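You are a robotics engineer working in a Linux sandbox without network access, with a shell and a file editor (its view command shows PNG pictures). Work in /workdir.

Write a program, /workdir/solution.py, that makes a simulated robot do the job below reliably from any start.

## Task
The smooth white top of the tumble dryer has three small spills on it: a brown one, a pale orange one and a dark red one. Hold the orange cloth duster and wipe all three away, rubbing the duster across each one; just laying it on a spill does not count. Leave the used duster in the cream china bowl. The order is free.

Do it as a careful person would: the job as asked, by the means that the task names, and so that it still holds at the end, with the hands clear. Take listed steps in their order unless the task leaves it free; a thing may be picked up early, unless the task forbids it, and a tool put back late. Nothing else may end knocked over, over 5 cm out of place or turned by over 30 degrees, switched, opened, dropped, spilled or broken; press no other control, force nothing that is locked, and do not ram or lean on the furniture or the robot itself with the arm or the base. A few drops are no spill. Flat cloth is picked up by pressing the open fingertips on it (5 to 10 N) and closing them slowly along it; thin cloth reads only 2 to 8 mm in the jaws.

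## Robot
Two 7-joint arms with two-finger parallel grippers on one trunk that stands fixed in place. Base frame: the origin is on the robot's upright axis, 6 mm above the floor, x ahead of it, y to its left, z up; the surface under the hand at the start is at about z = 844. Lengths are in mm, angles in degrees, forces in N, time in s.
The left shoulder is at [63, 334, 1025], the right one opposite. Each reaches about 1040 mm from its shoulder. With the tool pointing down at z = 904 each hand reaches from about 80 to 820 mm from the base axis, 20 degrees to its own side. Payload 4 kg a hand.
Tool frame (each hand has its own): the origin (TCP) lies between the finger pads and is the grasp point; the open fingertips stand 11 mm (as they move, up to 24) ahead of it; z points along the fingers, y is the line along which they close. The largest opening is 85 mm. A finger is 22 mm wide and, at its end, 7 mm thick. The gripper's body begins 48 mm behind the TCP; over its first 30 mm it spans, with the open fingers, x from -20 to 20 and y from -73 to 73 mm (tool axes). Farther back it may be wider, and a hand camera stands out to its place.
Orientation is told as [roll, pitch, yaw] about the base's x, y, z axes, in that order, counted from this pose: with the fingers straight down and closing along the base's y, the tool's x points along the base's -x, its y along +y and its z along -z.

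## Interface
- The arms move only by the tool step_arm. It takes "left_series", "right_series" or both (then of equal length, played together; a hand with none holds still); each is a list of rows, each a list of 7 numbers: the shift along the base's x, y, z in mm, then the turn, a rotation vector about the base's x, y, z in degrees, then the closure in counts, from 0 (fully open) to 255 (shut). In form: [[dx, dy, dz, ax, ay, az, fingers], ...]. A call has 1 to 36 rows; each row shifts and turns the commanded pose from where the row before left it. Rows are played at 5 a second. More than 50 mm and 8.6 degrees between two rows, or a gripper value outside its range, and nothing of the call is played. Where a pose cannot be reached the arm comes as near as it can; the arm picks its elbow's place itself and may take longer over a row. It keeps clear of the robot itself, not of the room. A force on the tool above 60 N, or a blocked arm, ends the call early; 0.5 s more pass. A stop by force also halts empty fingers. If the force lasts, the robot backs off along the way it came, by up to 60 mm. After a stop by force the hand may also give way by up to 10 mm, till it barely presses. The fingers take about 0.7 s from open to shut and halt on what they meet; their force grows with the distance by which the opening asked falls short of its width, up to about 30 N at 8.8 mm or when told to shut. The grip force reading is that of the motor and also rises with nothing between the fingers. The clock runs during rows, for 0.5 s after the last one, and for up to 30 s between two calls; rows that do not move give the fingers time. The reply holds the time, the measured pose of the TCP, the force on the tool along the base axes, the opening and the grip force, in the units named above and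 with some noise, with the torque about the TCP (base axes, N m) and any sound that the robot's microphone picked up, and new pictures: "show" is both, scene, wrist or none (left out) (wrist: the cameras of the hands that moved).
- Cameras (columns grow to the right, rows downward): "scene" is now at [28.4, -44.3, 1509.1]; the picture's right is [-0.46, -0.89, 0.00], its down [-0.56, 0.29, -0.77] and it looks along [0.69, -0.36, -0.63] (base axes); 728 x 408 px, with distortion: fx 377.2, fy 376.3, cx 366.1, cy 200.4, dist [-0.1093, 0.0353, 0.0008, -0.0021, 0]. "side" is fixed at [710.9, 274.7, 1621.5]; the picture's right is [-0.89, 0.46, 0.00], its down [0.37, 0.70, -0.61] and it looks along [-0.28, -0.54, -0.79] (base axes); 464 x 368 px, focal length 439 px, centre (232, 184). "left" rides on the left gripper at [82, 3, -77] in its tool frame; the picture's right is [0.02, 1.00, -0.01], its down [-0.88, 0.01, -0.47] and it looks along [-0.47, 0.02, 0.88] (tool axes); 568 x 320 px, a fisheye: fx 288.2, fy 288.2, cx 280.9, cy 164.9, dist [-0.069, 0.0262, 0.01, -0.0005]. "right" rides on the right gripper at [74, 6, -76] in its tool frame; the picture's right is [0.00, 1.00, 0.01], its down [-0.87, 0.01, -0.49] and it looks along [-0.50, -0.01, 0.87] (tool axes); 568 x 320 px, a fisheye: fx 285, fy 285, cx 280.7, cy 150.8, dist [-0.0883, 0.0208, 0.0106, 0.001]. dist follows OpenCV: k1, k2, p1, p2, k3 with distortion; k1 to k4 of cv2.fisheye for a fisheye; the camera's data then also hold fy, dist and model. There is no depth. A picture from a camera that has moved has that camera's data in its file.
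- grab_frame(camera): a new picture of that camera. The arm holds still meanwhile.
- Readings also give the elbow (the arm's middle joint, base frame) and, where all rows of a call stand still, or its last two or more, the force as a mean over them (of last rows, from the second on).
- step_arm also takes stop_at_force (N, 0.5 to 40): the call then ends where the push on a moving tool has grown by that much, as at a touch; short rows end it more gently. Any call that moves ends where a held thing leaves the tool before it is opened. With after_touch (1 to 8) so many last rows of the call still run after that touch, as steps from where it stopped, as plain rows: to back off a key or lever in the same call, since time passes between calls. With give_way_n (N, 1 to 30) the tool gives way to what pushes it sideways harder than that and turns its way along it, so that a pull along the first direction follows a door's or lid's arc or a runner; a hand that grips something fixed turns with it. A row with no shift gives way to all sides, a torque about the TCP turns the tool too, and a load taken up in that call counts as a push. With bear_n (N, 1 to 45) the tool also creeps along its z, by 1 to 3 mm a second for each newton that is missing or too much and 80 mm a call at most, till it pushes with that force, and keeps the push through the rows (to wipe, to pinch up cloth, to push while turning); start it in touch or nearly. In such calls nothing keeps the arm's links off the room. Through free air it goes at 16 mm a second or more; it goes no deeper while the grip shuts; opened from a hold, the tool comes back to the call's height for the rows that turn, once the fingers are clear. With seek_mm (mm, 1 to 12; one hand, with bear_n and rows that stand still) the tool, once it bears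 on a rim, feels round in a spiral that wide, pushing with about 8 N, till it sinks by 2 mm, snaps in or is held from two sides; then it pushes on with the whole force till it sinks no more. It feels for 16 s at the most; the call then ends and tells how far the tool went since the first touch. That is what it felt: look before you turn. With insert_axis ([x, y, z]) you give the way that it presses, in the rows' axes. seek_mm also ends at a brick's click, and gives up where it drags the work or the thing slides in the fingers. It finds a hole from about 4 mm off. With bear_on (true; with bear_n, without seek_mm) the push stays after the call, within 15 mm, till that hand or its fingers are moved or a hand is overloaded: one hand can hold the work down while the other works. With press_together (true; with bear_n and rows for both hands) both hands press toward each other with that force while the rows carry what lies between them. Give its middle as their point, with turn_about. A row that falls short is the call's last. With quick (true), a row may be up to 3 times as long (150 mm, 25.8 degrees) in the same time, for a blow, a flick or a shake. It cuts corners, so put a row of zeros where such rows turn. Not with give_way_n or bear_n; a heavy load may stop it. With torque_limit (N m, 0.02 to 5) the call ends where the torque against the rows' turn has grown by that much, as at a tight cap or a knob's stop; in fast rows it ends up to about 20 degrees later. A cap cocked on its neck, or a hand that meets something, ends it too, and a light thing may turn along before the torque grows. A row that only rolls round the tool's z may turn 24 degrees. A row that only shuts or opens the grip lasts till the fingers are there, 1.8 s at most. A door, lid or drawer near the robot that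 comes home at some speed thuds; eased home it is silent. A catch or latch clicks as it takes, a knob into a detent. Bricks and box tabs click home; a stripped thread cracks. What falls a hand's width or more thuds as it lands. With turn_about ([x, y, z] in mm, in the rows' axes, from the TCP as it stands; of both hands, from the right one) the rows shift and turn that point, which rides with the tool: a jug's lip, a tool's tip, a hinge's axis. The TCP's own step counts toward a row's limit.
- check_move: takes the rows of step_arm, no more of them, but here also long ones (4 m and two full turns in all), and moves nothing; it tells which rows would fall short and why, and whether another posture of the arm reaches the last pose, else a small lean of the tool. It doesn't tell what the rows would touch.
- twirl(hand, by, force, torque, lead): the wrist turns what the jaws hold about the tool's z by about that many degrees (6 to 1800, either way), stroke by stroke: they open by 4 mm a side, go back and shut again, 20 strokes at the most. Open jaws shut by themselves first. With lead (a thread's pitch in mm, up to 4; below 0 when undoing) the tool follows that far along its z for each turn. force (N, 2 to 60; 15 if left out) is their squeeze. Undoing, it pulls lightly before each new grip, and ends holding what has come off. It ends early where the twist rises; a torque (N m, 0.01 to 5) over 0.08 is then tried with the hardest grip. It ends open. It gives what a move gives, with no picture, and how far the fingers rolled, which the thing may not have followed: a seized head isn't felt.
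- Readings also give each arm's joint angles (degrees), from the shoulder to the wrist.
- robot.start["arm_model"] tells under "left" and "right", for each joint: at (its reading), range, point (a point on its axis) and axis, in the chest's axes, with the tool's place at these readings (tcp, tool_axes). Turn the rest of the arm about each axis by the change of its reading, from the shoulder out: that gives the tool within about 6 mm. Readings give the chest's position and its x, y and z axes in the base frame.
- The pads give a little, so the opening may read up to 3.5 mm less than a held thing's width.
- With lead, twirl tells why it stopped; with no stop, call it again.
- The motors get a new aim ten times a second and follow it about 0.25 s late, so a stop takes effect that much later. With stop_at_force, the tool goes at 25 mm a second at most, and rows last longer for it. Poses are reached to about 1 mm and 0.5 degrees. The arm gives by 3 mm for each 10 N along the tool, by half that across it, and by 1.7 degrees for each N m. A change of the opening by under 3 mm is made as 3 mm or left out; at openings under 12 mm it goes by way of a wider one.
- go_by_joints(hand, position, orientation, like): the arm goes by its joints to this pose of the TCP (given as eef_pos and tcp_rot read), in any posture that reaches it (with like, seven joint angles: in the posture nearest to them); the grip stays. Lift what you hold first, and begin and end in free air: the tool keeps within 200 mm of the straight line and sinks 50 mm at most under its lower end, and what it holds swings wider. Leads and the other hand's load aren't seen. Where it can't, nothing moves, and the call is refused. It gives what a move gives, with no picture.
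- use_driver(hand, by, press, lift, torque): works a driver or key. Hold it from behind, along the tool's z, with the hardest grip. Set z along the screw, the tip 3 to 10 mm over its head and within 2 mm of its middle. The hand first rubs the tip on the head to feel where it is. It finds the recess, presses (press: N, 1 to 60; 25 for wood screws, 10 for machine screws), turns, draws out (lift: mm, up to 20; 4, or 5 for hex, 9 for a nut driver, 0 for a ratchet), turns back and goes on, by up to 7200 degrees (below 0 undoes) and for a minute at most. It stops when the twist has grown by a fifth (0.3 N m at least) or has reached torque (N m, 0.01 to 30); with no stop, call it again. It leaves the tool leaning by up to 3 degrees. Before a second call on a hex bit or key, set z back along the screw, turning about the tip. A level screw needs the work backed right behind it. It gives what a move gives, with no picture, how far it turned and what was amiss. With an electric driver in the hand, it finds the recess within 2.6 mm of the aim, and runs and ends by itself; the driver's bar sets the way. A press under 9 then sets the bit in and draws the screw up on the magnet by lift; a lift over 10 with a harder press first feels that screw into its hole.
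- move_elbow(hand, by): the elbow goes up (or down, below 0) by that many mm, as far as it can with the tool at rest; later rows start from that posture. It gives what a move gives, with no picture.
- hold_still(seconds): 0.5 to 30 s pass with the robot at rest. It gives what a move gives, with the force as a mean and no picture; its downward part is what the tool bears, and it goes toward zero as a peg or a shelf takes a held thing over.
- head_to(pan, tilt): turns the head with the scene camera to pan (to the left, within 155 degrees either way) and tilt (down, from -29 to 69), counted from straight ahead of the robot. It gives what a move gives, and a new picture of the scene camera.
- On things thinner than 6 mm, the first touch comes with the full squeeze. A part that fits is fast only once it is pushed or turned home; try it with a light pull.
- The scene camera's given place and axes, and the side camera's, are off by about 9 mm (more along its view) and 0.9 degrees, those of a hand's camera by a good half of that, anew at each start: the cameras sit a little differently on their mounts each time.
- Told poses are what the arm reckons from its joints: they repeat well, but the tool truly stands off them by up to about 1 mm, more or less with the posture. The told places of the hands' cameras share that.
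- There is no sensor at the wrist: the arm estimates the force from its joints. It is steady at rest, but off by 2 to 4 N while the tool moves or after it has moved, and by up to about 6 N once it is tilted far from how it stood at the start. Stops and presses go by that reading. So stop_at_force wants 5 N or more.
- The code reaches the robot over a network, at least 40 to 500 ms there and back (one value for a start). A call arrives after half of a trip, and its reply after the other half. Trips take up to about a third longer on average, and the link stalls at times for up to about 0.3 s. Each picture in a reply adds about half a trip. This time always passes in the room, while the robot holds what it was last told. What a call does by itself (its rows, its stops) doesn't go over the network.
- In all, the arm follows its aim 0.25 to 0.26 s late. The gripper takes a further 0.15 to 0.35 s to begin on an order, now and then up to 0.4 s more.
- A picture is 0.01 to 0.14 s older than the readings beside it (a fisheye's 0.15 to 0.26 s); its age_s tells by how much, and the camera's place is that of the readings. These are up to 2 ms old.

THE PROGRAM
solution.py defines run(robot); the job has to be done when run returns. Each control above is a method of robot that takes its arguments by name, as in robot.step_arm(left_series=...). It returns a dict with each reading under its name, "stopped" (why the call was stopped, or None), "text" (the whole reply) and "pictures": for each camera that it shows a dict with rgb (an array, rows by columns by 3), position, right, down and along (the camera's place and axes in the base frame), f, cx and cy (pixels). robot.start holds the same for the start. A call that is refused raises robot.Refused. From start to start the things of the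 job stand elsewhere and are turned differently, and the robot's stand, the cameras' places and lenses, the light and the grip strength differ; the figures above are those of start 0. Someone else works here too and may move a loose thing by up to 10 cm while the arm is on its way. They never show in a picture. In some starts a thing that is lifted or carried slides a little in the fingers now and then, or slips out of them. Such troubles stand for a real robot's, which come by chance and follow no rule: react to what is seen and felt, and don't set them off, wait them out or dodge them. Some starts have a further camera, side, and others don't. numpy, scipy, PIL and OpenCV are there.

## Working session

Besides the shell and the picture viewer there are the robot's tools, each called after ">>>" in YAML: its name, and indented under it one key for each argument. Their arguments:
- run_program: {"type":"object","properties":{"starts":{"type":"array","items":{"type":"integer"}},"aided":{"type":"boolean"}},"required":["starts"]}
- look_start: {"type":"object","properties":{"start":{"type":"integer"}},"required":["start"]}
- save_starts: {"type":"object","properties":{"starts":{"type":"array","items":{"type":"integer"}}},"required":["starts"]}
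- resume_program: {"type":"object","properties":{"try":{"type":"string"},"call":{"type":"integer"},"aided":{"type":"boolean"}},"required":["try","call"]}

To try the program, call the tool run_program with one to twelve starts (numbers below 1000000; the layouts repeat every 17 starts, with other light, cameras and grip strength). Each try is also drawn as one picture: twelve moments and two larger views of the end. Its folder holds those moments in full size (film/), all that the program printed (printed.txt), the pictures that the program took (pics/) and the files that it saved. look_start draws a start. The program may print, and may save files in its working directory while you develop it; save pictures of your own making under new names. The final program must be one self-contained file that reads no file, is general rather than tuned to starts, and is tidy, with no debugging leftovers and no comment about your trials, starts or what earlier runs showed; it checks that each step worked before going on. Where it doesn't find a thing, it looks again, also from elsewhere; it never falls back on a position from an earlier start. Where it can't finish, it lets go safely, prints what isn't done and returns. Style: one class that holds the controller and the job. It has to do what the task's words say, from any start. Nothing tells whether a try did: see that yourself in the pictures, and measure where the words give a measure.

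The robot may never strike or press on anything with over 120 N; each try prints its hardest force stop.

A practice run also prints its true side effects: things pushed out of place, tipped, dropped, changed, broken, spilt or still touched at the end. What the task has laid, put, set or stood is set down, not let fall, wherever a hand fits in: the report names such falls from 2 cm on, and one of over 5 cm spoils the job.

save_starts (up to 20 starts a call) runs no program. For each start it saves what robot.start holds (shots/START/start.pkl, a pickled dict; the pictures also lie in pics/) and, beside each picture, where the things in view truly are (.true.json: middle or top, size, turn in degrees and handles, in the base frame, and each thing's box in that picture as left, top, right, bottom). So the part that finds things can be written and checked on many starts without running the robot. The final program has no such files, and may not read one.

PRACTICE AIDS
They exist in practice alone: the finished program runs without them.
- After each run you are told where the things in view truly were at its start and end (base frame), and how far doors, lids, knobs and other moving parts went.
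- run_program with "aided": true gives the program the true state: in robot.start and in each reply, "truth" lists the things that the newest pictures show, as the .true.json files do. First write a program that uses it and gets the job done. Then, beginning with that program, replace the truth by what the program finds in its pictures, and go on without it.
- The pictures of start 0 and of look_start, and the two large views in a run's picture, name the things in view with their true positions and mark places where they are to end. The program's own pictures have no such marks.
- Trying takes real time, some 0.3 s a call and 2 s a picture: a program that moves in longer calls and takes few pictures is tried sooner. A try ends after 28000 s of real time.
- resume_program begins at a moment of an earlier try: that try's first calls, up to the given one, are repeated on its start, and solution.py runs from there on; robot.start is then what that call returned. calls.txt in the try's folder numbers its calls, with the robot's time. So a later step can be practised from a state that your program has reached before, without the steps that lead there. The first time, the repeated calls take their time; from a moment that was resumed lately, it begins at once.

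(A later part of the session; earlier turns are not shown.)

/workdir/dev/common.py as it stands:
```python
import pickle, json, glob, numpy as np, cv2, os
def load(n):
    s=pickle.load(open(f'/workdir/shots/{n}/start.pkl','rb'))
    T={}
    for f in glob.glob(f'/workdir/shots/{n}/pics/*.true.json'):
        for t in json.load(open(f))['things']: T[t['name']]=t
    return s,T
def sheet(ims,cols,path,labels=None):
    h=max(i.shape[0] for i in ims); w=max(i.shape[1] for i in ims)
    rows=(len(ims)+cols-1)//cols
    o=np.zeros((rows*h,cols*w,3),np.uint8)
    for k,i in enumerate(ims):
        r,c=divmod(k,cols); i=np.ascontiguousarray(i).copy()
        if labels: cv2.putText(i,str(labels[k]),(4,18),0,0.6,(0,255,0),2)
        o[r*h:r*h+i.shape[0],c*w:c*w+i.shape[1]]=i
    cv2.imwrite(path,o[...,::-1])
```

View /workdir/view/a.png

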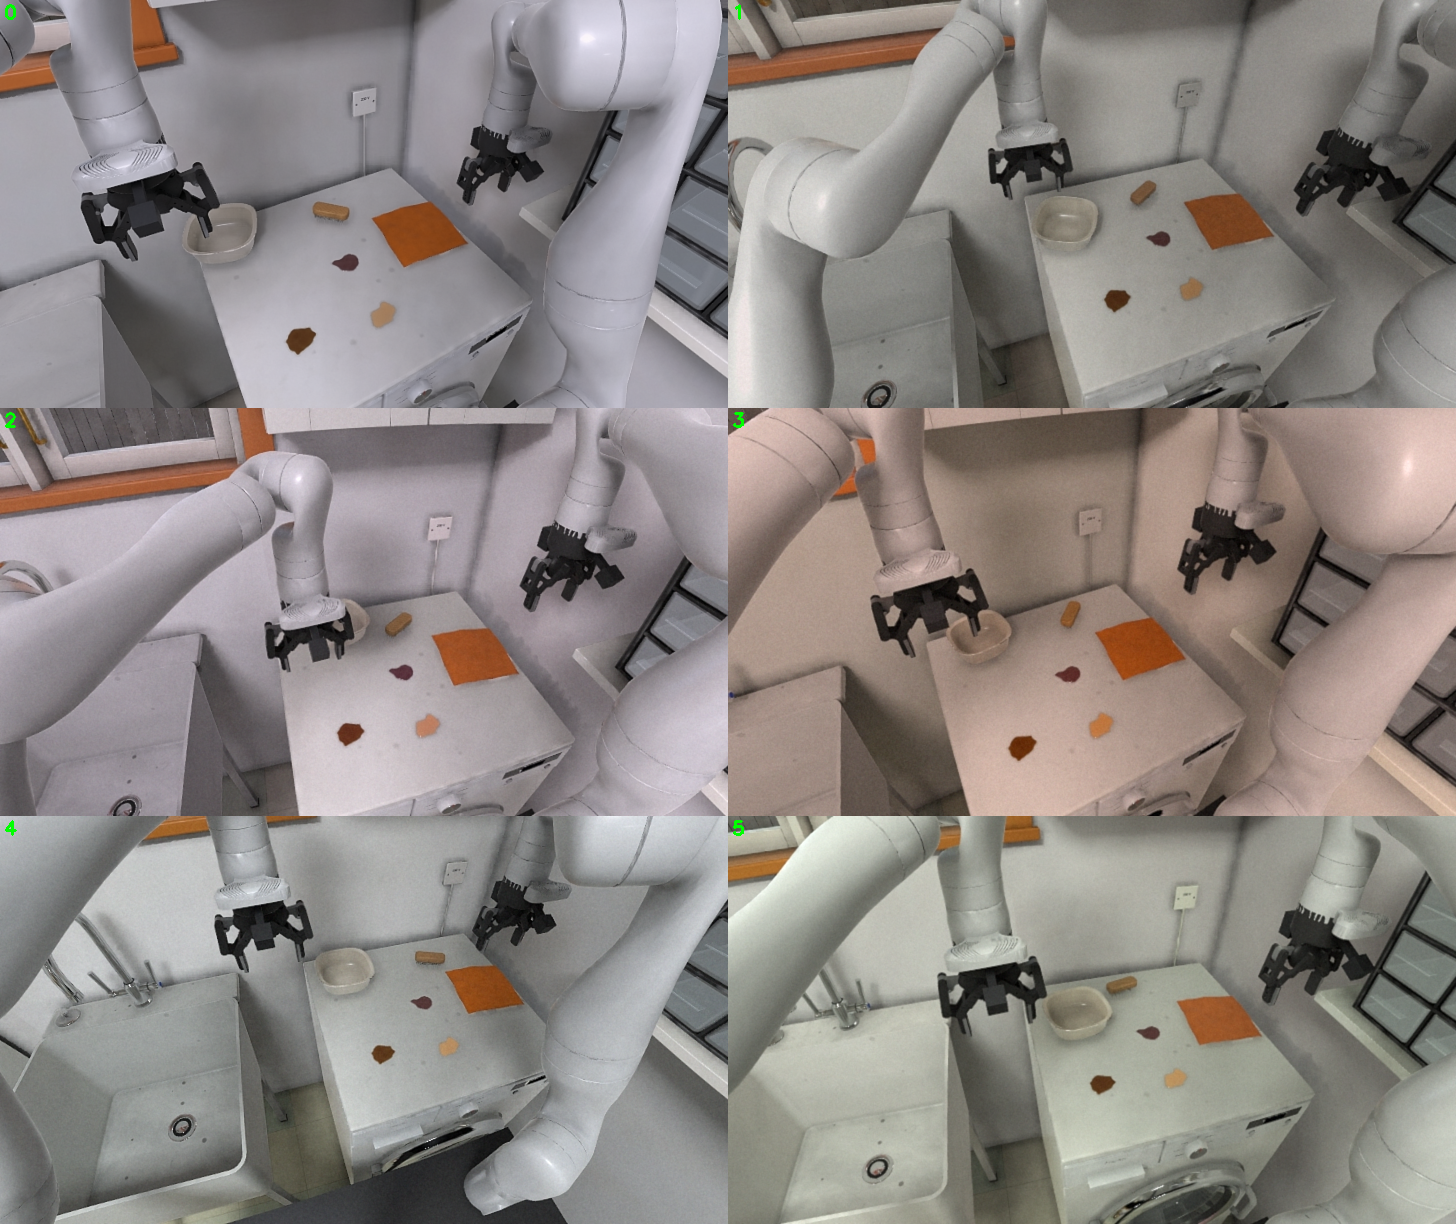

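View /workdir/view/b.png

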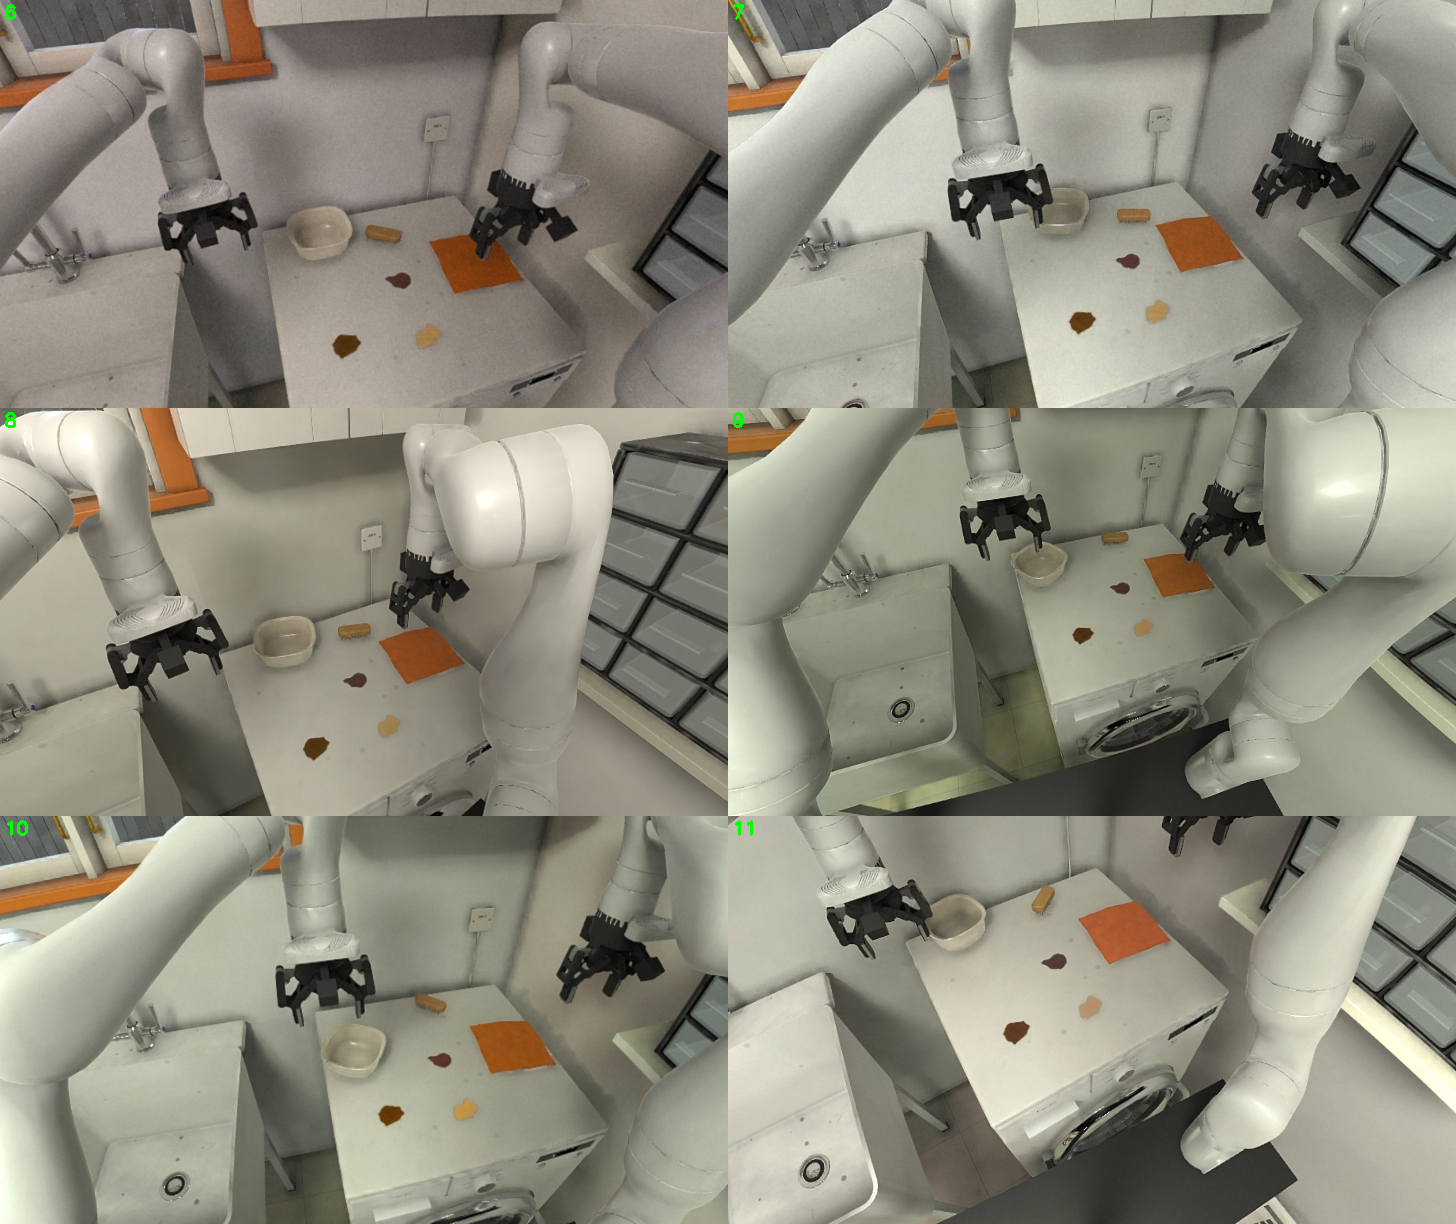

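View /workdir/view/c.png

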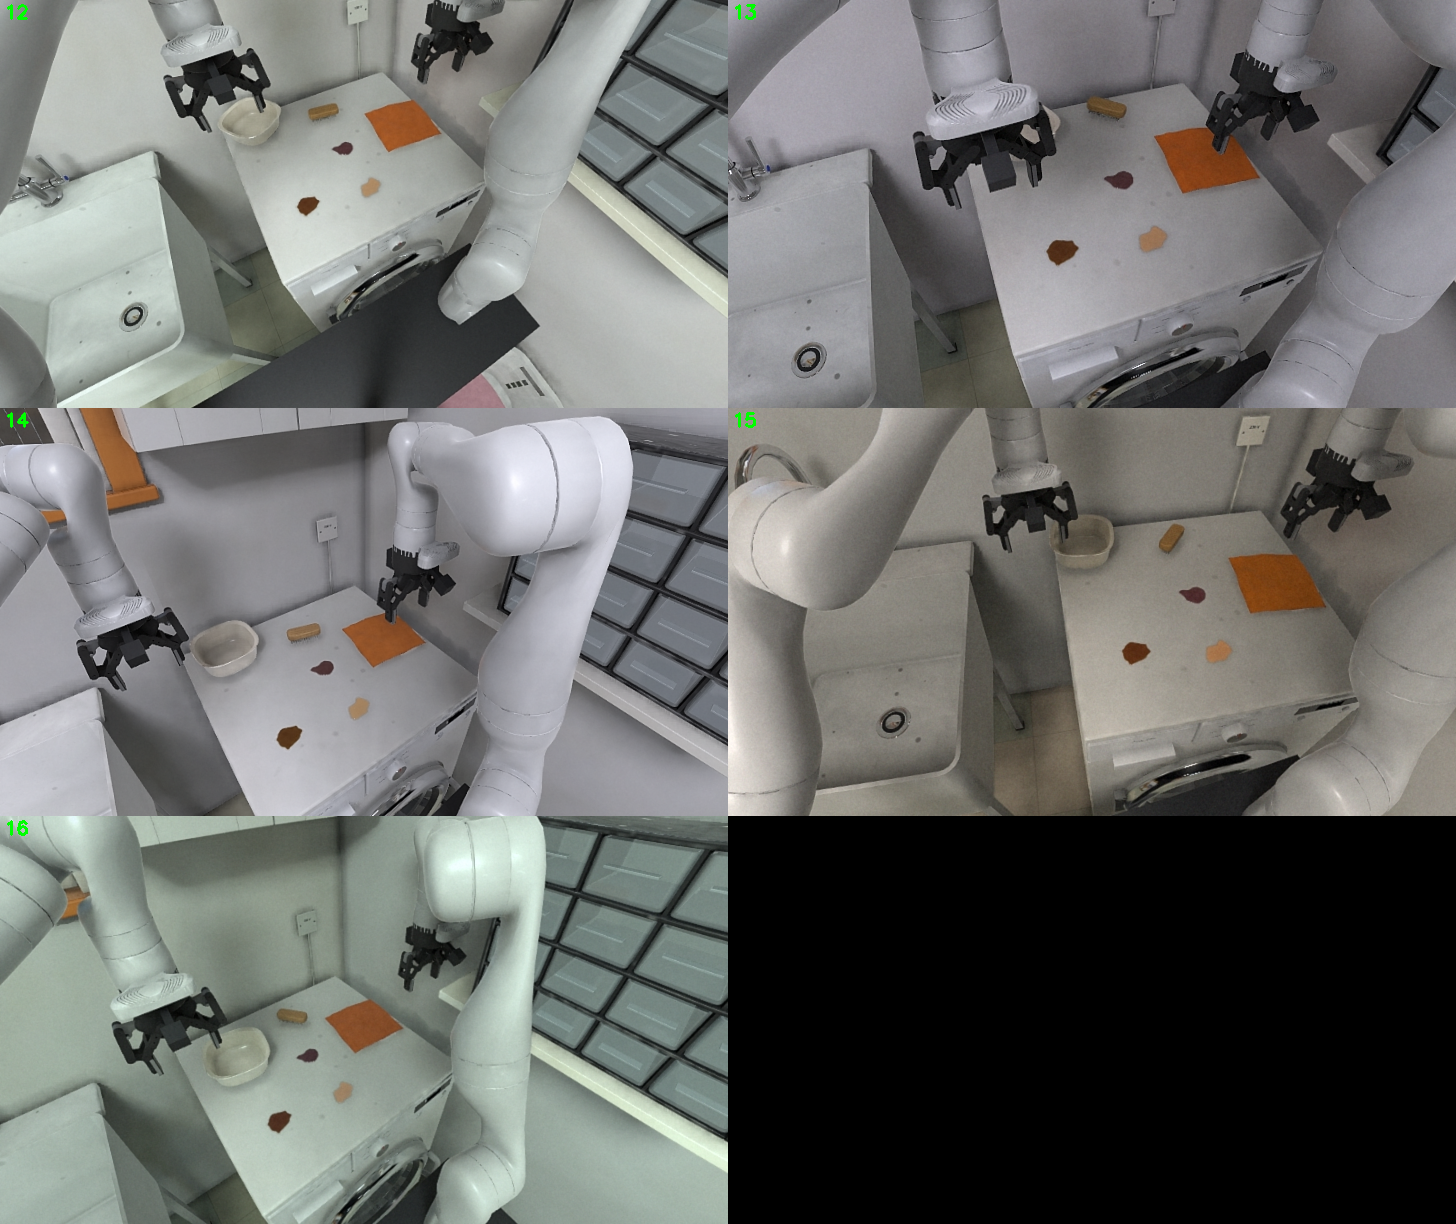

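```bash
cd /workdir/dev; cat >> common.py <<'E'
def project(p,P):
    P=np.asarray(P,float); d=P-np.asarray(p['position'])
    x=d@np.asarray(p['right']);y=d@np.asarray(p['down']);z=d@np.asarray(p['along'])
    k=p.get('dist'); m=p.get('model')
    if m=='fisheye':
        r=np.hypot(x,y)+1e-9; t=np.arctan2(r,z); t2=t*t
        s=t*(1+t2*(k[0]+t2*(k[1]+t2*(k[2]+t2*k[3]))))/r; u=x*s;v=y*s; ok=t<1.25
    else:
        ok=z>1; z=np.maximum(z,1);u=x/z;v=y/z
        if k is not None:
            r2=u*u+v*v; ok&=r2<2.5; s=1+r2*(k[0]+r2*(k[1]+r2*k[4]))
            u,v=u*s+2*k[2]*u*v+k[3]*(r2+2*u*u), v*s+k[2]*(r2+2*v*v)+2*k[3]*u*v
    U=p['cx']+p['f']*u;V=p['cy']+p.get('fy',p['f'])*v
    return np.where(ok,U,-1e4),np.where(ok,V,-1e4)
def ray(p,uv):
    uv=np.asarray(uv,np.float64).reshape(-1,1,2);K=np.array([[p['f'],0,p['cx']],[0,p.get('fy',p['f']),p['cy']],[0,0,1.]])
    if p.get('model')=='fisheye': n=cv2.fisheye.undistortPoints(uv,K,np.array(p['dist'],float))
    else: n=cv2.undistortPoints(uv,K,np.array(p.get('dist',[0,0,0,0,0]),float))
    n=n.reshape(-1,2); d=n[:,:1]*np.array(p['right'])+n[:,1:]*np.array(p['down'])+np.array(p['along'])
    return d/np.linalg.norm(d,axis=1,keepdims=True)
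def onz(p,uv,z):
    d=ray(p,uv);o=np.array(p['position']); return o+d*((z-o[2])/d[:,2:])
def ortho(p,z,res=2,x=(1000,150),y=(150,-800)):
    X,Y=np.meshgrid(np.arange(x[0],x[1],-res),np.arange(y[0],y[1],-res),indexing='ij')
    u,v=project(p,np.stack([X,Y,np.full(X.shape,z)],-1))
    return cv2.remap(p['rgb'],u.astype('f4'),v.astype('f4'),cv2.INTER_LINEAR)
def loadpic(f):
    p=json.load(open(f[:-4]+'.json')); p['rgb']=cv2.imread(f)[...,::-1].copy(); return p
E
python3 -c "
from common import *
ims=[];l=[]
for n in [0,2,13]:
    s,T=load(n); z=T['dusting cloth']['centre'][2]-1
    for c in ['scene','left','right']:
        ims.append(ortho(s['pictures'][c],z)); l.append(f'{n} {c}')
sheet(ims,3,'../view/a.png',l)
# cupboard corner in dryer frame
A=np.zeros((3,3));b=np.zeros(3)
obs={2:(268,432-408),3:(925-728,430-408),6:(256,26),8:(192,457-408),14:(137,451-408),16:(145,847-816)}
for n,uv in obs.items():
    s,T=load(n);p=s['pictures']['scene'];t=T['bottom left hardware drawers hardware drawer']
    ay=np.array(t['axis']);ay/=np.linalg.norm(ay);ax=np.array([ay[1],-ay[0],0]);R=np.array([ax,ay,[0,0,1]])
    o=R@(p['position']-np.array(t['centre']));d=R@ray(p,uv)[0];M=np.eye(3)-np.outer(d,d);A+=M;b+=M@o;print(n,o,d,ay)
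print(np.linalg.solve(A,b))
"
```

```text
2 [-139.14975546  517.5951657   338.7       ] [ 0.98460265 -0.02081843 -0.17356326] [0.05989229 0.99820485 0.        ]
3 [-154.94229165  495.97686061  335.9       ] [ 0.9790987  -0.08287663 -0.1857342 ] [0.02998651 0.9995503  0.        ]
6 [-168.53912163  535.30912983  337.3       ] [ 0.98858271 -0.04225452 -0.14463329] [0.12033137 0.99273378 0.        ]
8 [-179.41106069  533.58839127  335.7       ] [ 0.97757606 -0.0755624  -0.19655881] [0.12033137 0.99273378 0.        ]
14 [-197.95769714  547.92583453  329.4       ] [ 0.98631577 -0.05393378 -0.15579588] [0.03996804 0.99920096 0.        ]
16 [-186.19476477  552.23356433  324.5       ] [ 0.98073081 -0.11776438 -0.15588017] [-0.019996    0.99980006  0.        ]
[-40.52957388 521.45080295 311.30416241]
```

View /workdir/view/a.png

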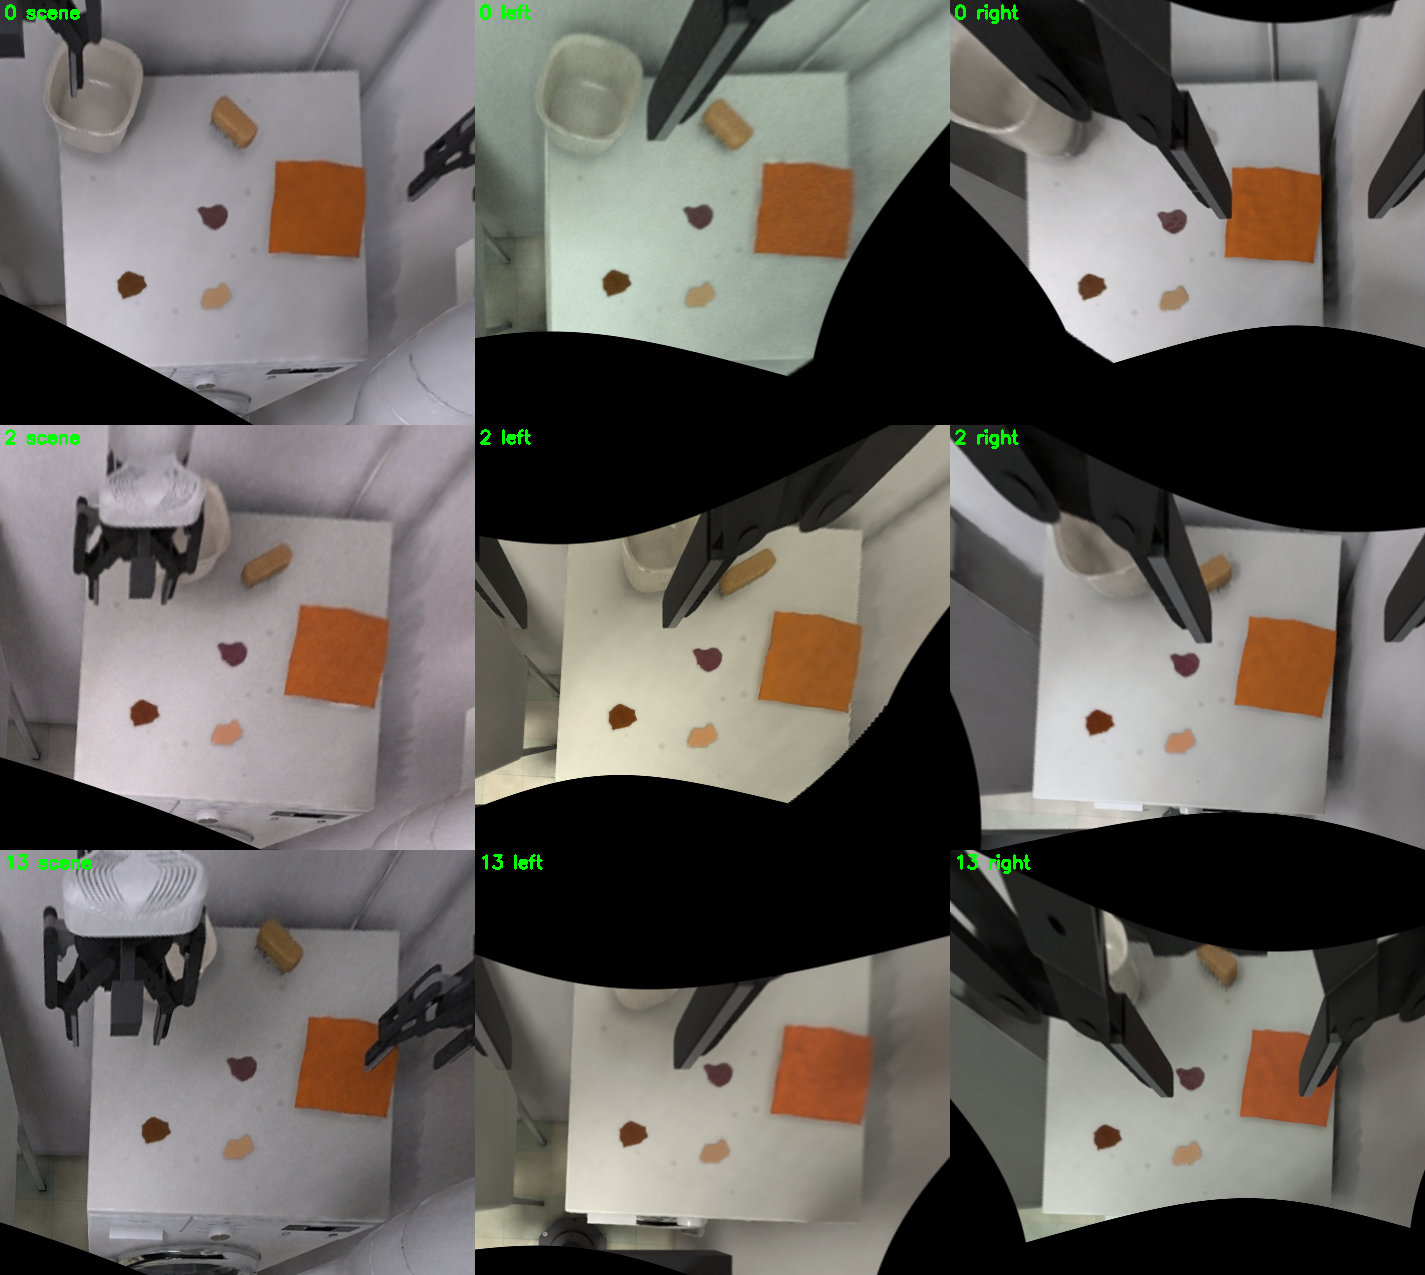

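```bash
cd /workdir/dev; python3 -c "
from common import *
ims=[];l=[]
for n in [0,2,3,6,8,14]:
    s,T=load(n); ims.append(s['pictures']['side']['rgb']); l.append(n); print(n,s['pictures']['side']['position'],s['right_elbow'],s['right_joint angles'],s['left_joint angles'])
sheet(ims,3,'../view/a.png',l)
"
```

```text
0 [ 710.9  274.7 1621.5] [192.0, -346.9, 1424.1] [-4.7, 17.9, 34.3, 86.5, -10.2, 78.8, -140.3] [36.9, 29.4, -3.5, 47.2, 1.8, 103.4, 140.4]
2 [ 823.9  666.7 1629.5] [103.2, -336.9, 1442.9] [-1.1, 5.4, 33.5, 83.2, -3.0, 92.3, -145.6] [46.1, 38.0, -1.5, 49.6, 0.9, 92.4, 132.7]
3 [ 765.4  298.1 1554.7] [109.9, -337.0, 1443.1] [-0.4, 6.4, 32.4, 81.1, -3.4, 93.5, -147.7] [43.1, 36.6, -1.3, 35.2, 0.8, 108.2, 136.2]
6 [ 473.  -172.1 1799.1] [67.9, -336.9, 1445.1] [-10.6, 1.1, 12.5, 98.1, -0.3, 80.8, -156.9] [30.9, 42.0, -11.5, 38.6, 7.8, 99.8, 141.8]
8 [ 775.2  143.1 1629. ] [160.1, -289.0, 1432.1] [27.1, 14.1, 62.8, 88.1, -12.5, 85.4, -143.9] [41.4, 33.9, -1.7, 41.6, 1.0, 104.6, 137.4]
14 [ 805.7  127.8 1643.4] [138.1, -316.1, 1438.0] [15.8, 10.2, 47.8, 89.2, -7.6, 84.0, -147.7] [33.9, 44.5, -7.2, 28.9, 5.2, 106.6, 142.5]
```

View /workdir/view/a.png

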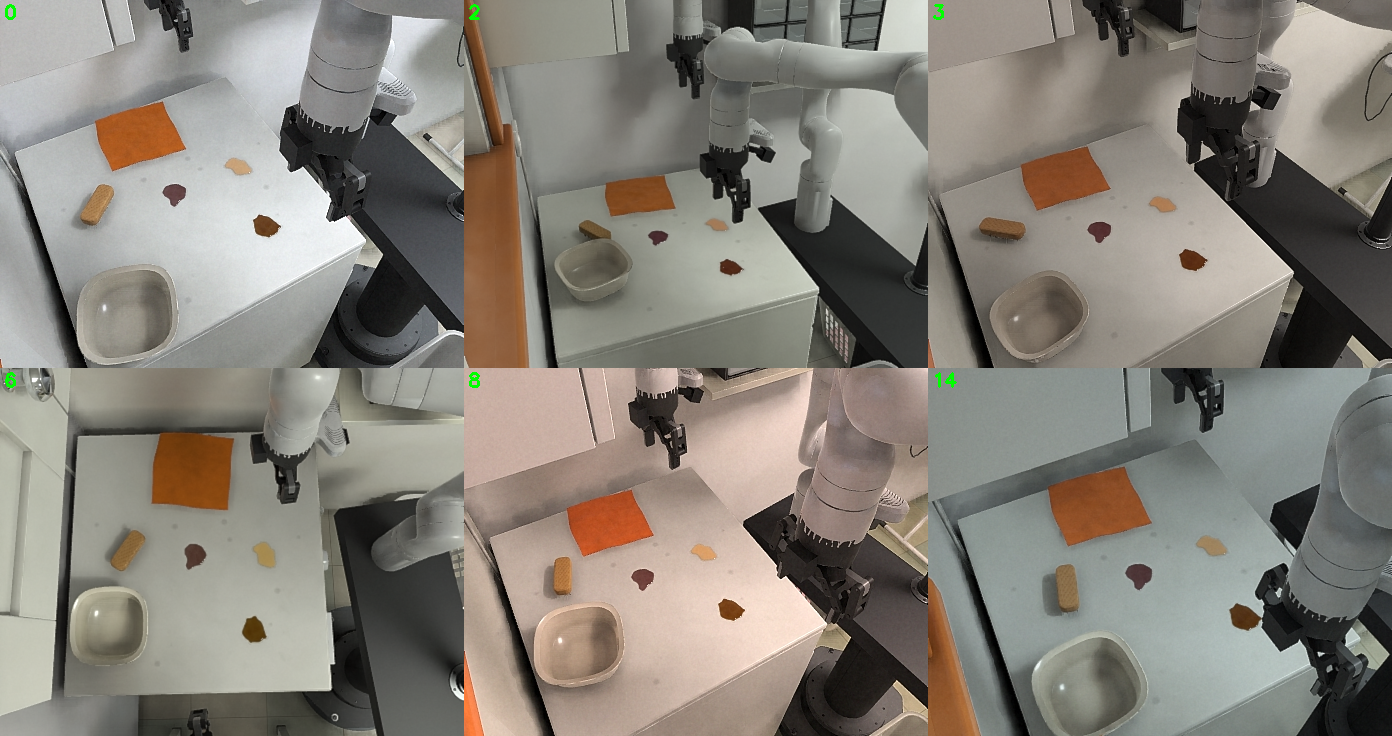

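```bash
cd /workdir/dev; python3 -c "
from common import *
def tri(obs):
    A=np.zeros((3,3));b=np.zeros(3)
    for p,uv in obs:
        d=ray(p,uv)[0];M=np.eye(3)-np.outer(d,d);A+=M;b+=M@p['position']
    return np.linalg.solve(A,b)
for n,a,b in [(2,(268,24),(628-464,52)),(3,(197,22),(1073-928,35)),(8,(192,49),(613-464,439-368)),(14,(137,43),(1150-928,427-368))]:
    s,T=load(n);P=s['pictures'];c=tri([(P['scene'],a),(P['side'],b)]);print(n,c.round(),T['dusting cloth']['centre'],T['china bowl']['centre'])
s,T=load(0);P=s['pictures']
print('shelf',tri([(P['scene'],(519,210)),(P['side'],(0,0))]))
"
cat > /workdir/solution.py <<'E'
import numpy as np, cv2, json
from scipy.spatial.transform import Rotation as Rot
class J:
    def __init__(s,robot):
        s.r=robot; s.last=robot.start; s.g={'left':0,'right':0}
    def pos(s,h='right'): return np.array(s.last[h+'_eef_pos'])
    def log(s,t):
        l=s.last; print(t,'t',l['time_s'],'p',l['right_eef_pos'],l['right_tcp_rot'],'F',l['right_wrist_force'],'open',l['right_opening'],l['right_grip_force'],'elb',l['right_elbow'],'stop',l['stopped'])
        for t in (l.get('truth') or []):
            if isinstance(t,dict) and ('cloth' in t['name'] or 'spill' in t['name']): print('    ',t)
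    def step(s,rows,h='right',**k):
        s.last=s.r.step_arm(**{h+'_series':[[float(x) for x in r] for r in rows]},**k); return s.last
    def move(s,p,h='right',v=30,**k):
        d=np.array(p,float)-s.pos(h); n=max(1,int(np.ceil(np.linalg.norm(d)/v)))
        return s.step([[*(d/n),0,0,0,s.g[h]]]*n,h,**k)
def run(robot):
    j=J(robot); print(type(robot.start['truth']))
    T={t['name']:t for t in robot.start['truth']}; print(list(T))
    c=np.array(T['dusting cloth']['centre']); z=c[2]
    j.move([400,120,1150],'left')
    j.move([c[0],c[1],z+50],show='both'); j.log('above')
    j.move([c[0],c[1],z-5],v=3,stop_at_force=6); j.log('touch'); print(j.last['text'])
    j.step([[0]*7]*4+[[0]*6+[g] for g in np.linspace(10,255,22)]+[[0]*6+[255]]*3,bear_n=7,show='both'); j.log('pinch');print(j.last['text'])
    j.g['right']=255
    j.move([c[0]-40,c[1]+30,z+170],show='both'); j.log('lift')
    j.move([400,-340,z+170]);
    j.move([400,-340,z+30],show='both'); j.log('down')
    j.move([400,-340,z-5],v=3,stop_at_force=6); j.log('touch')
    j.step([[0]*6+[255]]*3+[[0,10,0,0,0,0,255]]*11,bear_n=8,show='both'); j.log('wipe');print(j.last['text'])
    j.move(j.pos()+[0,0,150]); j.move([450,-450,z+200],show='both'); j.log('look')
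    robot.grab_frame(camera='left')
E
```

```text
2 [ 628.  -78. 1401.] [524.0, -519.0, 845.0] [716.0, -203.0, 878.0]
3 [ 616. -109. 1382.] [544.0, -496.0, 844.0] [732.0, -134.0, 877.0]
8 [ 635. -181. 1385.] [517.0, -591.0, 846.0] [731.0, -288.0, 882.0]
14 [ 676. -123. 1408.] [574.0, -568.0, 854.0] [755.0, -181.0, 891.0]
shelf [ 673.18003061 -951.27381272  859.95921375]
```

>>> run_program:
  starts: [0]
  aided: true

```text
start 0: the program ran to its end; ended at 39 s after 12 calls; force stops 0; side effects: duster is still touched; duster was laid on the spill, not wiped over it; picture: runs/002_start0/film.png
truly, at the start (base frame, mm): dusting cloth middle [573.0, -497.0, 845.0], its own corners [[489.0, -400.0, 845.0], [476.0, -577.0, 845.0], [653.0, -592.0, 845.0], [666.0, -415.0, 845.0]], 100% lying open; china bowl middle [744.0, -60.0, 879.0], turned 163.0 degrees; bottom left hardware drawers hardware drawer middle [198.0, -569.0, 1173.0], slid to 0.0 (shut 0.0, open 125.0); third left hardware drawers hardware drawer middle [198.0, -569.0, 1246.0], slid to 0.0 (shut 0.0, open 125.0); tumble dryer start button middle [276.0, -557.0, 754.0], slid to -0.0 (shut 0.0, open 2.0); tumble dryer power button middle [273.0, -452.0, 754.0], slid to -0.0 (shut 0.0, open 2.0); bottom second hardware drawers hardware drawer middle [101.0, -571.0, 1173.0], slid to 0.0 (shut 0.0, open 125.0); second left hardware drawers hardware drawer middle [198.0, -569.0, 1319.0], slid to 0.0 (shut 0.0, open 125.0); third second hardware drawers hardware drawer middle [101.0, -571.0, 1246.0], slid to 0.0 (shut 0.0, open 125.0); nail brush middle [723.0, -326.0, 861.0], turned -134.0 degrees; tumble dryer program dial middle [262.0, -297.0, 770.0], turned to 0.0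 degrees (shut 0.0, open 315.0); top left hardware drawers hardware drawer middle [198.0, -569.0, 1392.0], slid to 0.0 (shut 0.0, open 125.0); second second hardware drawers hardware drawer middle [101.0, -571.0, 1319.0], slid to 0.0 (shut 0.0, open 125.0); tumble dryer water tank middle [340.0, -112.0, 762.0], slid to 0.0 (shut 0.0, open 200.0); bottom third hardware drawers hardware drawer middle [4.0, -573.0, 1173.0], slid to 0.0 (shut 0.0, open 125.0)
truly, at the end (base frame, mm): dusting cloth middle [450.0, -460.0, 1023.0], its own corners [[364.0, -477.0, 1020.0], [453.0, -544.0, 995.0], [495.0, -495.0, 1068.0], [458.0, -379.0, 985.0]], 32% lying open; china bowl middle [744.0, -60.0, 879.0], turned 163.0 degrees; bottom left hardware drawers hardware drawer middle [198.0, -569.0, 1173.0], slid to 0.0 (shut 0.0, open 125.0); tumble dryer power button middle [273.0, -452.0, 754.0], slid to -0.0 (shut 0.0, open 2.0); third left hardware drawers hardware drawer middle [198.0, -569.0, 1246.0], slid to 0.0 (shut 0.0, open 125.0); nail brush middle [723.0, -326.0, 861.0], turned -134.0 degrees; tumble dryer program dial middle [262.0, -297.0, 770.0], turned to 0.0 degrees (shut 0.0, open 315.0); second left hardware drawers hardware drawer middle [198.0, -569.0, 1319.0], slid to 0.0 (shut 0.0, open 125.0); bottom second hardware drawers hardware drawer middle [101.0, -571.0, 1173.0], slid to 0.0 (shut 0.0, open 125.0); third second hardware drawers hardware drawer middle [101.0, -571.0, 1246.0], slid to 0.0 (shut 0.0, open 125.0); top left hardware drawers hardware drawer middle [198.0, -569.0, 1392.0], slid to 0.0 (shut 0.0, open 125.0)
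truly, parts that move: bottom left hardware drawers hardware drawer slides from 0 (shut) to 125 (open) mm: 0 at the start, 0 to 0 on the way, 0 at the end; third left hardware drawers hardware drawer slides from 0 (shut) to 125 (open) mm: 0 at the start, 0 to 0 on the way, 0 at the end; tumble dryer start button slides from 0 (shut) to 2 (open) mm: -0 at the start, -0 to -0 on the way, -0 at the end; tumble dryer power button slides from 0 (shut) to 2 (open) mm: -0 at the start, -0 to -0 on the way, -0 at the end; bottom second hardware drawers hardware drawer slides from 0 (shut) to 125 (open) mm: 0 at the start, 0 to 0 on the way, 0 at the end; second left hardware drawers hardware drawer slides from 0 (shut) to 125 (open) mm: 0 at the start, 0 to 0 on the way, 0 at the end; third second hardware drawers hardware drawer slides from 0 (shut) to 125 (open) mm: 0 at the start, 0 to 0 on the way, 0 at the end; tumble dryer program dial turns from 0 (shut) to 315 (open) degrees: 0 at the start, 0 to 0 on the way, 0 at the end
0, 855.0], [306.0, -344.0, 861.0], [377.0, -444.0, 864.0]], 'top_z': 910.0, 'own_corners': [[306.0, -344.0, 861.0], [377.0, -444.0, 864.0], [418.0, -391.0, 892.0], [442.0, -261.0, 855.0]], 'lies_open': 0.46}
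touch t 29.7 p [400.3, -340.6, 870.8] [0.1, 0.0, 0.0] F [1.3, 0.2, 1.4] open 2.7 29.5 elb [202.9, -284.0, 1418.1] stop stopped in row 4 (right hand): the force on the tool changed by as much as was asked; the commanded pose now lies on the row's line, as far along as the tool got
     {'name': 'dusting cloth', 'centre': [397.0, -348.0, 862.0], 'corners': [[449.0, -370.0, 845.0], [443.0, -262.0, 853.0], [306.0, -341.0, 861.0], [375.0, -443.0, 865.0]], 'top_z': 907.0, 'own_corners': [[306.0, -341.0, 861.0], [375.0, -443.0, 865.0], [415.0, -390.0, 887.0], [443.0, -262.0, 853.0]], 'lies_open': 0.46}
wipe t 33.4 p [400.8, -230.3, 870.1] [0.0, -0.2, -0.1] F [1.4, -0.6, 9.0] open 2.7 30.0 elb [188.0, -224.9, 1411.9] stop None
     {'name': 'dusting cloth', 'centre': [400.0, -238.0, 861.0], 'corners': [[467.0, -194.0, 852.0], [464.0, -174.0, 845.0], [307.0, -220.0, 864.0], [375.0, -332.0, 865.0]], 'top_z': 906.0, 'own_corners': [[307.0, -220.0, 864.0], [375.0, -332.0, 865.0], [422.0, -278.0, 893.0], [464.0, -174.0, 845.0]], 'lies_open': 0.46}
time_s: 33.4
left_eef_pos: [399.5, 120.0, 1149.7]
left_tcp_rot: [0.0, 0.0, 0.0]
left_wrist_force: [0.1, -1.1, 0.7]
left_wrist_torque: [0.26, -0.04, -0.02]
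left_opening: 85.3
left_grip_force: 0.0
left_joint angles: [28.4, 11.9, -4.1, 74.0, 0.9, 94.1, 147.6]
left_elbow: [139.1, 294.0, 1436.9]
right_eef_pos: [400.8, -230.3, 870.1]
right_tcp_rot: [0.0, -0.2, -0.1]
right_wrist_force: [1.4, -0.6, 9.0]
right_wrist_torque: [-0.42, 0.31, -0.06]
right_opening: 2.7
right_grip_force: 30.0
right_joint angles: [41.7, 22.7, 33.4, 119.4, -18.2, 42.6, -177.0]
right_elbow: [188.0, -224.9, 1411.9]
right joints allow a turn about the tool's z of: [50.0, -360.0]
chest position: [-0.2, -0.2, 1024.6]
chest axes: [[1.0, 0.0, 0.0001], [0.0, 1.0, 0.0], [-0.0001, 0.0, 1.0]]
head pan, tilt: [-27.7, 39.3]
look t 38.1 p [450.0, -450.3, 1043.8] [0.1, 0.1, 0.0] F [0.0, 0.3, -1.7] open 2.7 29.9 elb [222.9, -240.0, 1402.9] stop None
     {'name': 'dusting cloth', 'centre': [449.0, -459.0, 1022.0], 'corners': [[498.0, -486.0, 1023.0], [458.0, -379.0, 984.0], [363.0, -475.0, 1020.0], [449.0, -543.0, 991.0]], 'top_z': 1078.0, 'own_corners': [[363.0, -475.0, 1020.0], [449.0, -543.0, 991.0], [496.0, -495.0, 1067.0], [458.0, -379.0, 984.0]], 'lies_open': 0.32}
```

```bash
cd /workdir/runs/002_start0; ls . pics film; grep -v '^left_\|^right_\|^chest\|^head' printed.txt | cut -c1-420 | head -20; cat calls.txt | cut -c1-150
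```

```text
.:
calls.txt
film
film.png
pics
printed.txt
solution.py

film:
00_0s.png
01_4s.png
02_4s.png
03_20s.png
04_23s.png
05_23s.png
06_28s.png
07_28s.png
08_33s.png
09_38s.png
10_38s.png
11_39s.png

pics:
000_left.json
000_left.png
000_right.json
000_right.png
000_scene.json
000_scene.png
000_side.json
000_side.png
002_right.json
002_right.png
002_scene.json
002_scene.png
004_right.json
004_right.png
004_scene.json
004_scene.png
005_right.json
005_right.png
005_scene.json
005_scene.png
007_right.json
007_right.png
007_scene.json
007_scene.png
009_right.json
009_right.png
009_scene.json
009_scene.png
011_right.json
011_right.png
011_scene.json
011_scene.png
012_left.json
012_left.png
<class 'list'>
['dusting cloth', 'china bowl', 'bottom left hardware drawers hardware drawer', 'third left hardware drawers hardware drawer', 'tumble dryer start button', 'tumble dryer power button', 'bottom second hardware drawers hardware drawer', 'second left hardware drawers hardware drawer', 'third second hardware drawers hardware drawer', 'nail brush', 'tumble dryer program dial', 'top left hardware drawers hardware drawer', 
above t 4.2 p [573.1, -496.8, 893.8] [0.0, 0.2, 0.0] F [-0.6, 1.0, 0.1] open 85.3 0.0 elb [336.0, -344.1, 1342.2] stop None
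     {'name': 'dusting cloth', 'centre': [573.0, -497.0, 845.0], 'corners': [[666.0, -415.0, 845.0], [489.0, -400.0, 845.0], [476.0, -577.0, 845.0], [653.0, -592.0, 845.0]], 'top_z': 845.0, 'own_corners': [[489.0, -400.0, 845.0], [476.0, -577.0, 845.0], [653.0, -592.0, 845.0], [666.0, -415.0, 845.0]], 'lies_open': 1.0}
touch t 8.7 p [573.6, -497.5, 856.3] [0.0, 0.0, 0.0] F [-0.8, -2.5, -0.6] open 85.3 0.3 elb [351.1, -346.9, 1328.1] stop stopped in row 16 (right hand): the force on the tool changed by as much as was asked; the commanded pose now lies on the row's line, as far along as the tool got
     {'name': 'dusting cloth', 'centre': [574.0, -498.0, 845.0], 'corners': [[666.0, -415.0, 845.0], [490.0, -400.0, 845.0], [476.0, -577.0, 845.0], [653.0, -592.0, 845.0]], 'top_z': 846.0, 'own_corners': [[490.0, -400.0, 845.0], [476.0, -577.0, 845.0], [653.0, -592.0, 845.0], [666.0, -415.0, 845.0]], 'lies_open': 1.0}
time_s: 8.7
right joints allow a turn about the tool's z of: [50.0, -360.0]
stopped in row 16 (right hand): the force on the tool changed by as much as was asked; the commanded pose now lies on the row's line, as far along as the tool got
pinch t 20.4 p [574.5, -497.4, 869.5] [0.0, -0.3, -0.1] F [0.4, -1.8, 7.2] open 4.1 4.7 elb [346.0, -346.1, 1332.9] stop None
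     {'name': 'dusting cloth', 'centre': [569.0, -498.0, 860.0], 'corners': [[620.0, -537.0, 845.0], [642.0, -437.0, 858.0], [489.0, -461.0, 870.0], [495.0, -562.0, 851.0]], 'top_z': 909.0, 'own_corners': [[489.0, -461.0, 870.0], [495.0, -562.0, 851.0], [597.0, -552.0, 877.0], [642.0, -437.0, 858.0]], 'lies_open': 0.48}
time_s: 20.4
right joints allow a turn about the tool's z of: [50.0, -360.0]
lift t 22.9 p [531.7, -466.7, 1009.6] [0.1, -0.2, -0.1] F [0.4, -0.2, -2.1] open 2.7 30.1 elb [262.1, -321.9, 1394.2] stop None
     {'name': 'dusting cloth', 'centre': [531.0, -475.0, 988.0], 'corners': [[581.0, -503.0, 986.0], [544.0, -388.0, 962.0], [447.0, -495.0, 985.0], [533.0, -558.0, 955.0]], 'top_z': 1044.0, 'own_corners': [[447.0, -495.0, 985.0], [533.0, -558.0, 955.0], [574.0, -516.0, 1028.0], [544.0, -388.0, 962.0]], 'lies_open': 0.33}
down t 27.6 p [399.4, -340.6, 874.7] [0.1, 0.0, 0.0] F [1.8, -0.4, 0.3] open 2.7 29.6 elb [199.1, -285.0, 1419.1] stop None
     {'name': 'dusting cloth', 'centre': [397.0, -348.0, 864.0], 'corners': [[449.0, -370.0, 845.0], [442.0, -261.0, 855.0], [306.0, -344.0, 861.0], [377.0, -444.0, 864.0]], 'top_z': 910.0, 'own_corners': [[306.0, -344.0, 861.0], [377.0, -444.0, 864.0], [418.0, -391.0, 892.0], [442.0, -261.0, 855.0]], 'lies_open': 0.46}
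touch t 29.7 p [400.3, -340.6, 870.8] [0.1, 0.0, 0.0] F [1.3, 0.2, 1.4] open 2.7 29.5 elb [202.9, -284.0, 1418.1] stop stopped in row 4 (right hand): the force on the tool changed by as much as was asked; the commanded pose now lies on the row's line, as far along as the tool got
     {'name': 'dusting cloth', 'centre': [397.0, -348.0, 862.0], 'corners': [[449.0, -370.0, 845.0], [443.0, -262.0, 853.0], [306.0, -341.0, 861.0], [375.0, -443.0, 865.0]], 'top_z': 907.0, 'own_corners': [[306.0, -341.0, 861.0], [375.0, -443.0, 865.0], [415.0, -390.0, 887.0], [443.0, -262.0, 853.0]], 'lies_open': 0.46}
wipe t 33.4 p [400.8, -230.3, 870.1] [0.0, -0.2, -0.1] F [1.4, -0.6, 9.0] open 2.7 30.0 elb [188.0, -224.9, 1411.9] stop None
1 1.7 s step_arm
2 4.2 s step_arm
3 8.7 s step_arm
4 20.4 s step_arm
5 22.9 s step_arm
6 25.6 s step_arm
7 27.6 s step_arm
8 29.7 s step_arm
9 33.4 s step_arm
10 35.7 s step_arm
11 38.1 s step_arm
12 39.0 s grab_frame
```

View /workdir/runs/002_start0/film.png

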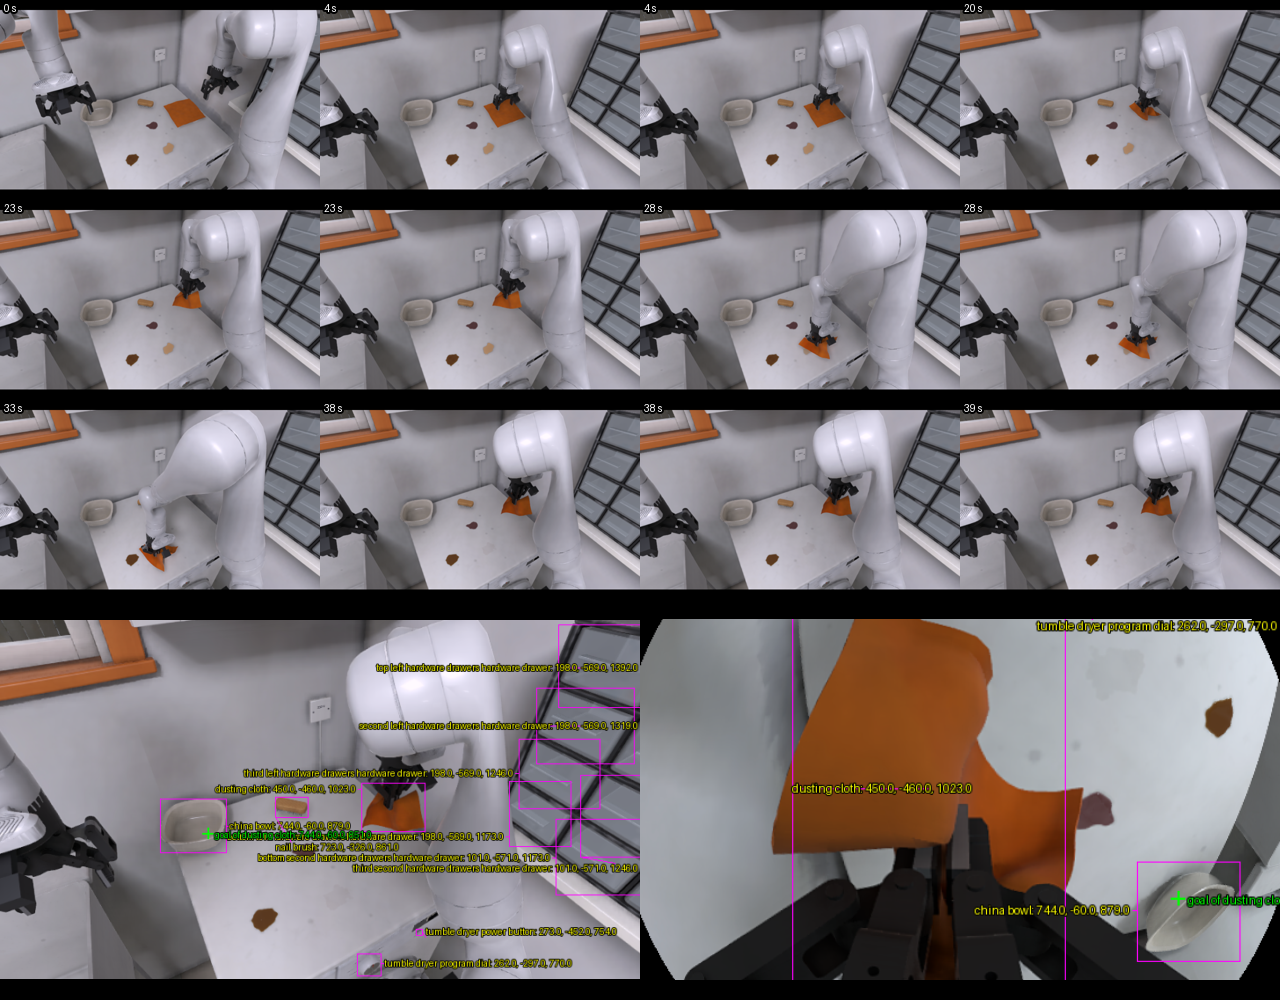

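```bash
cd /workdir/dev; python3 -c "
from common import *
d='../runs/002_start0/pics/'
ims=[loadpic(d+f+'.png')['rgb'] for f in ['002_right','004_right','007_right','009_right','012_left']]
ims.append(cv2.resize(loadpic(d+'007_scene.png')['rgb'][248:408,250:534],None,fx=2,fy=2,interpolation=cv2.INTER_CUBIC))
sheet(ims,2,'../view/a.png')
"
```

```text
(no output)
```

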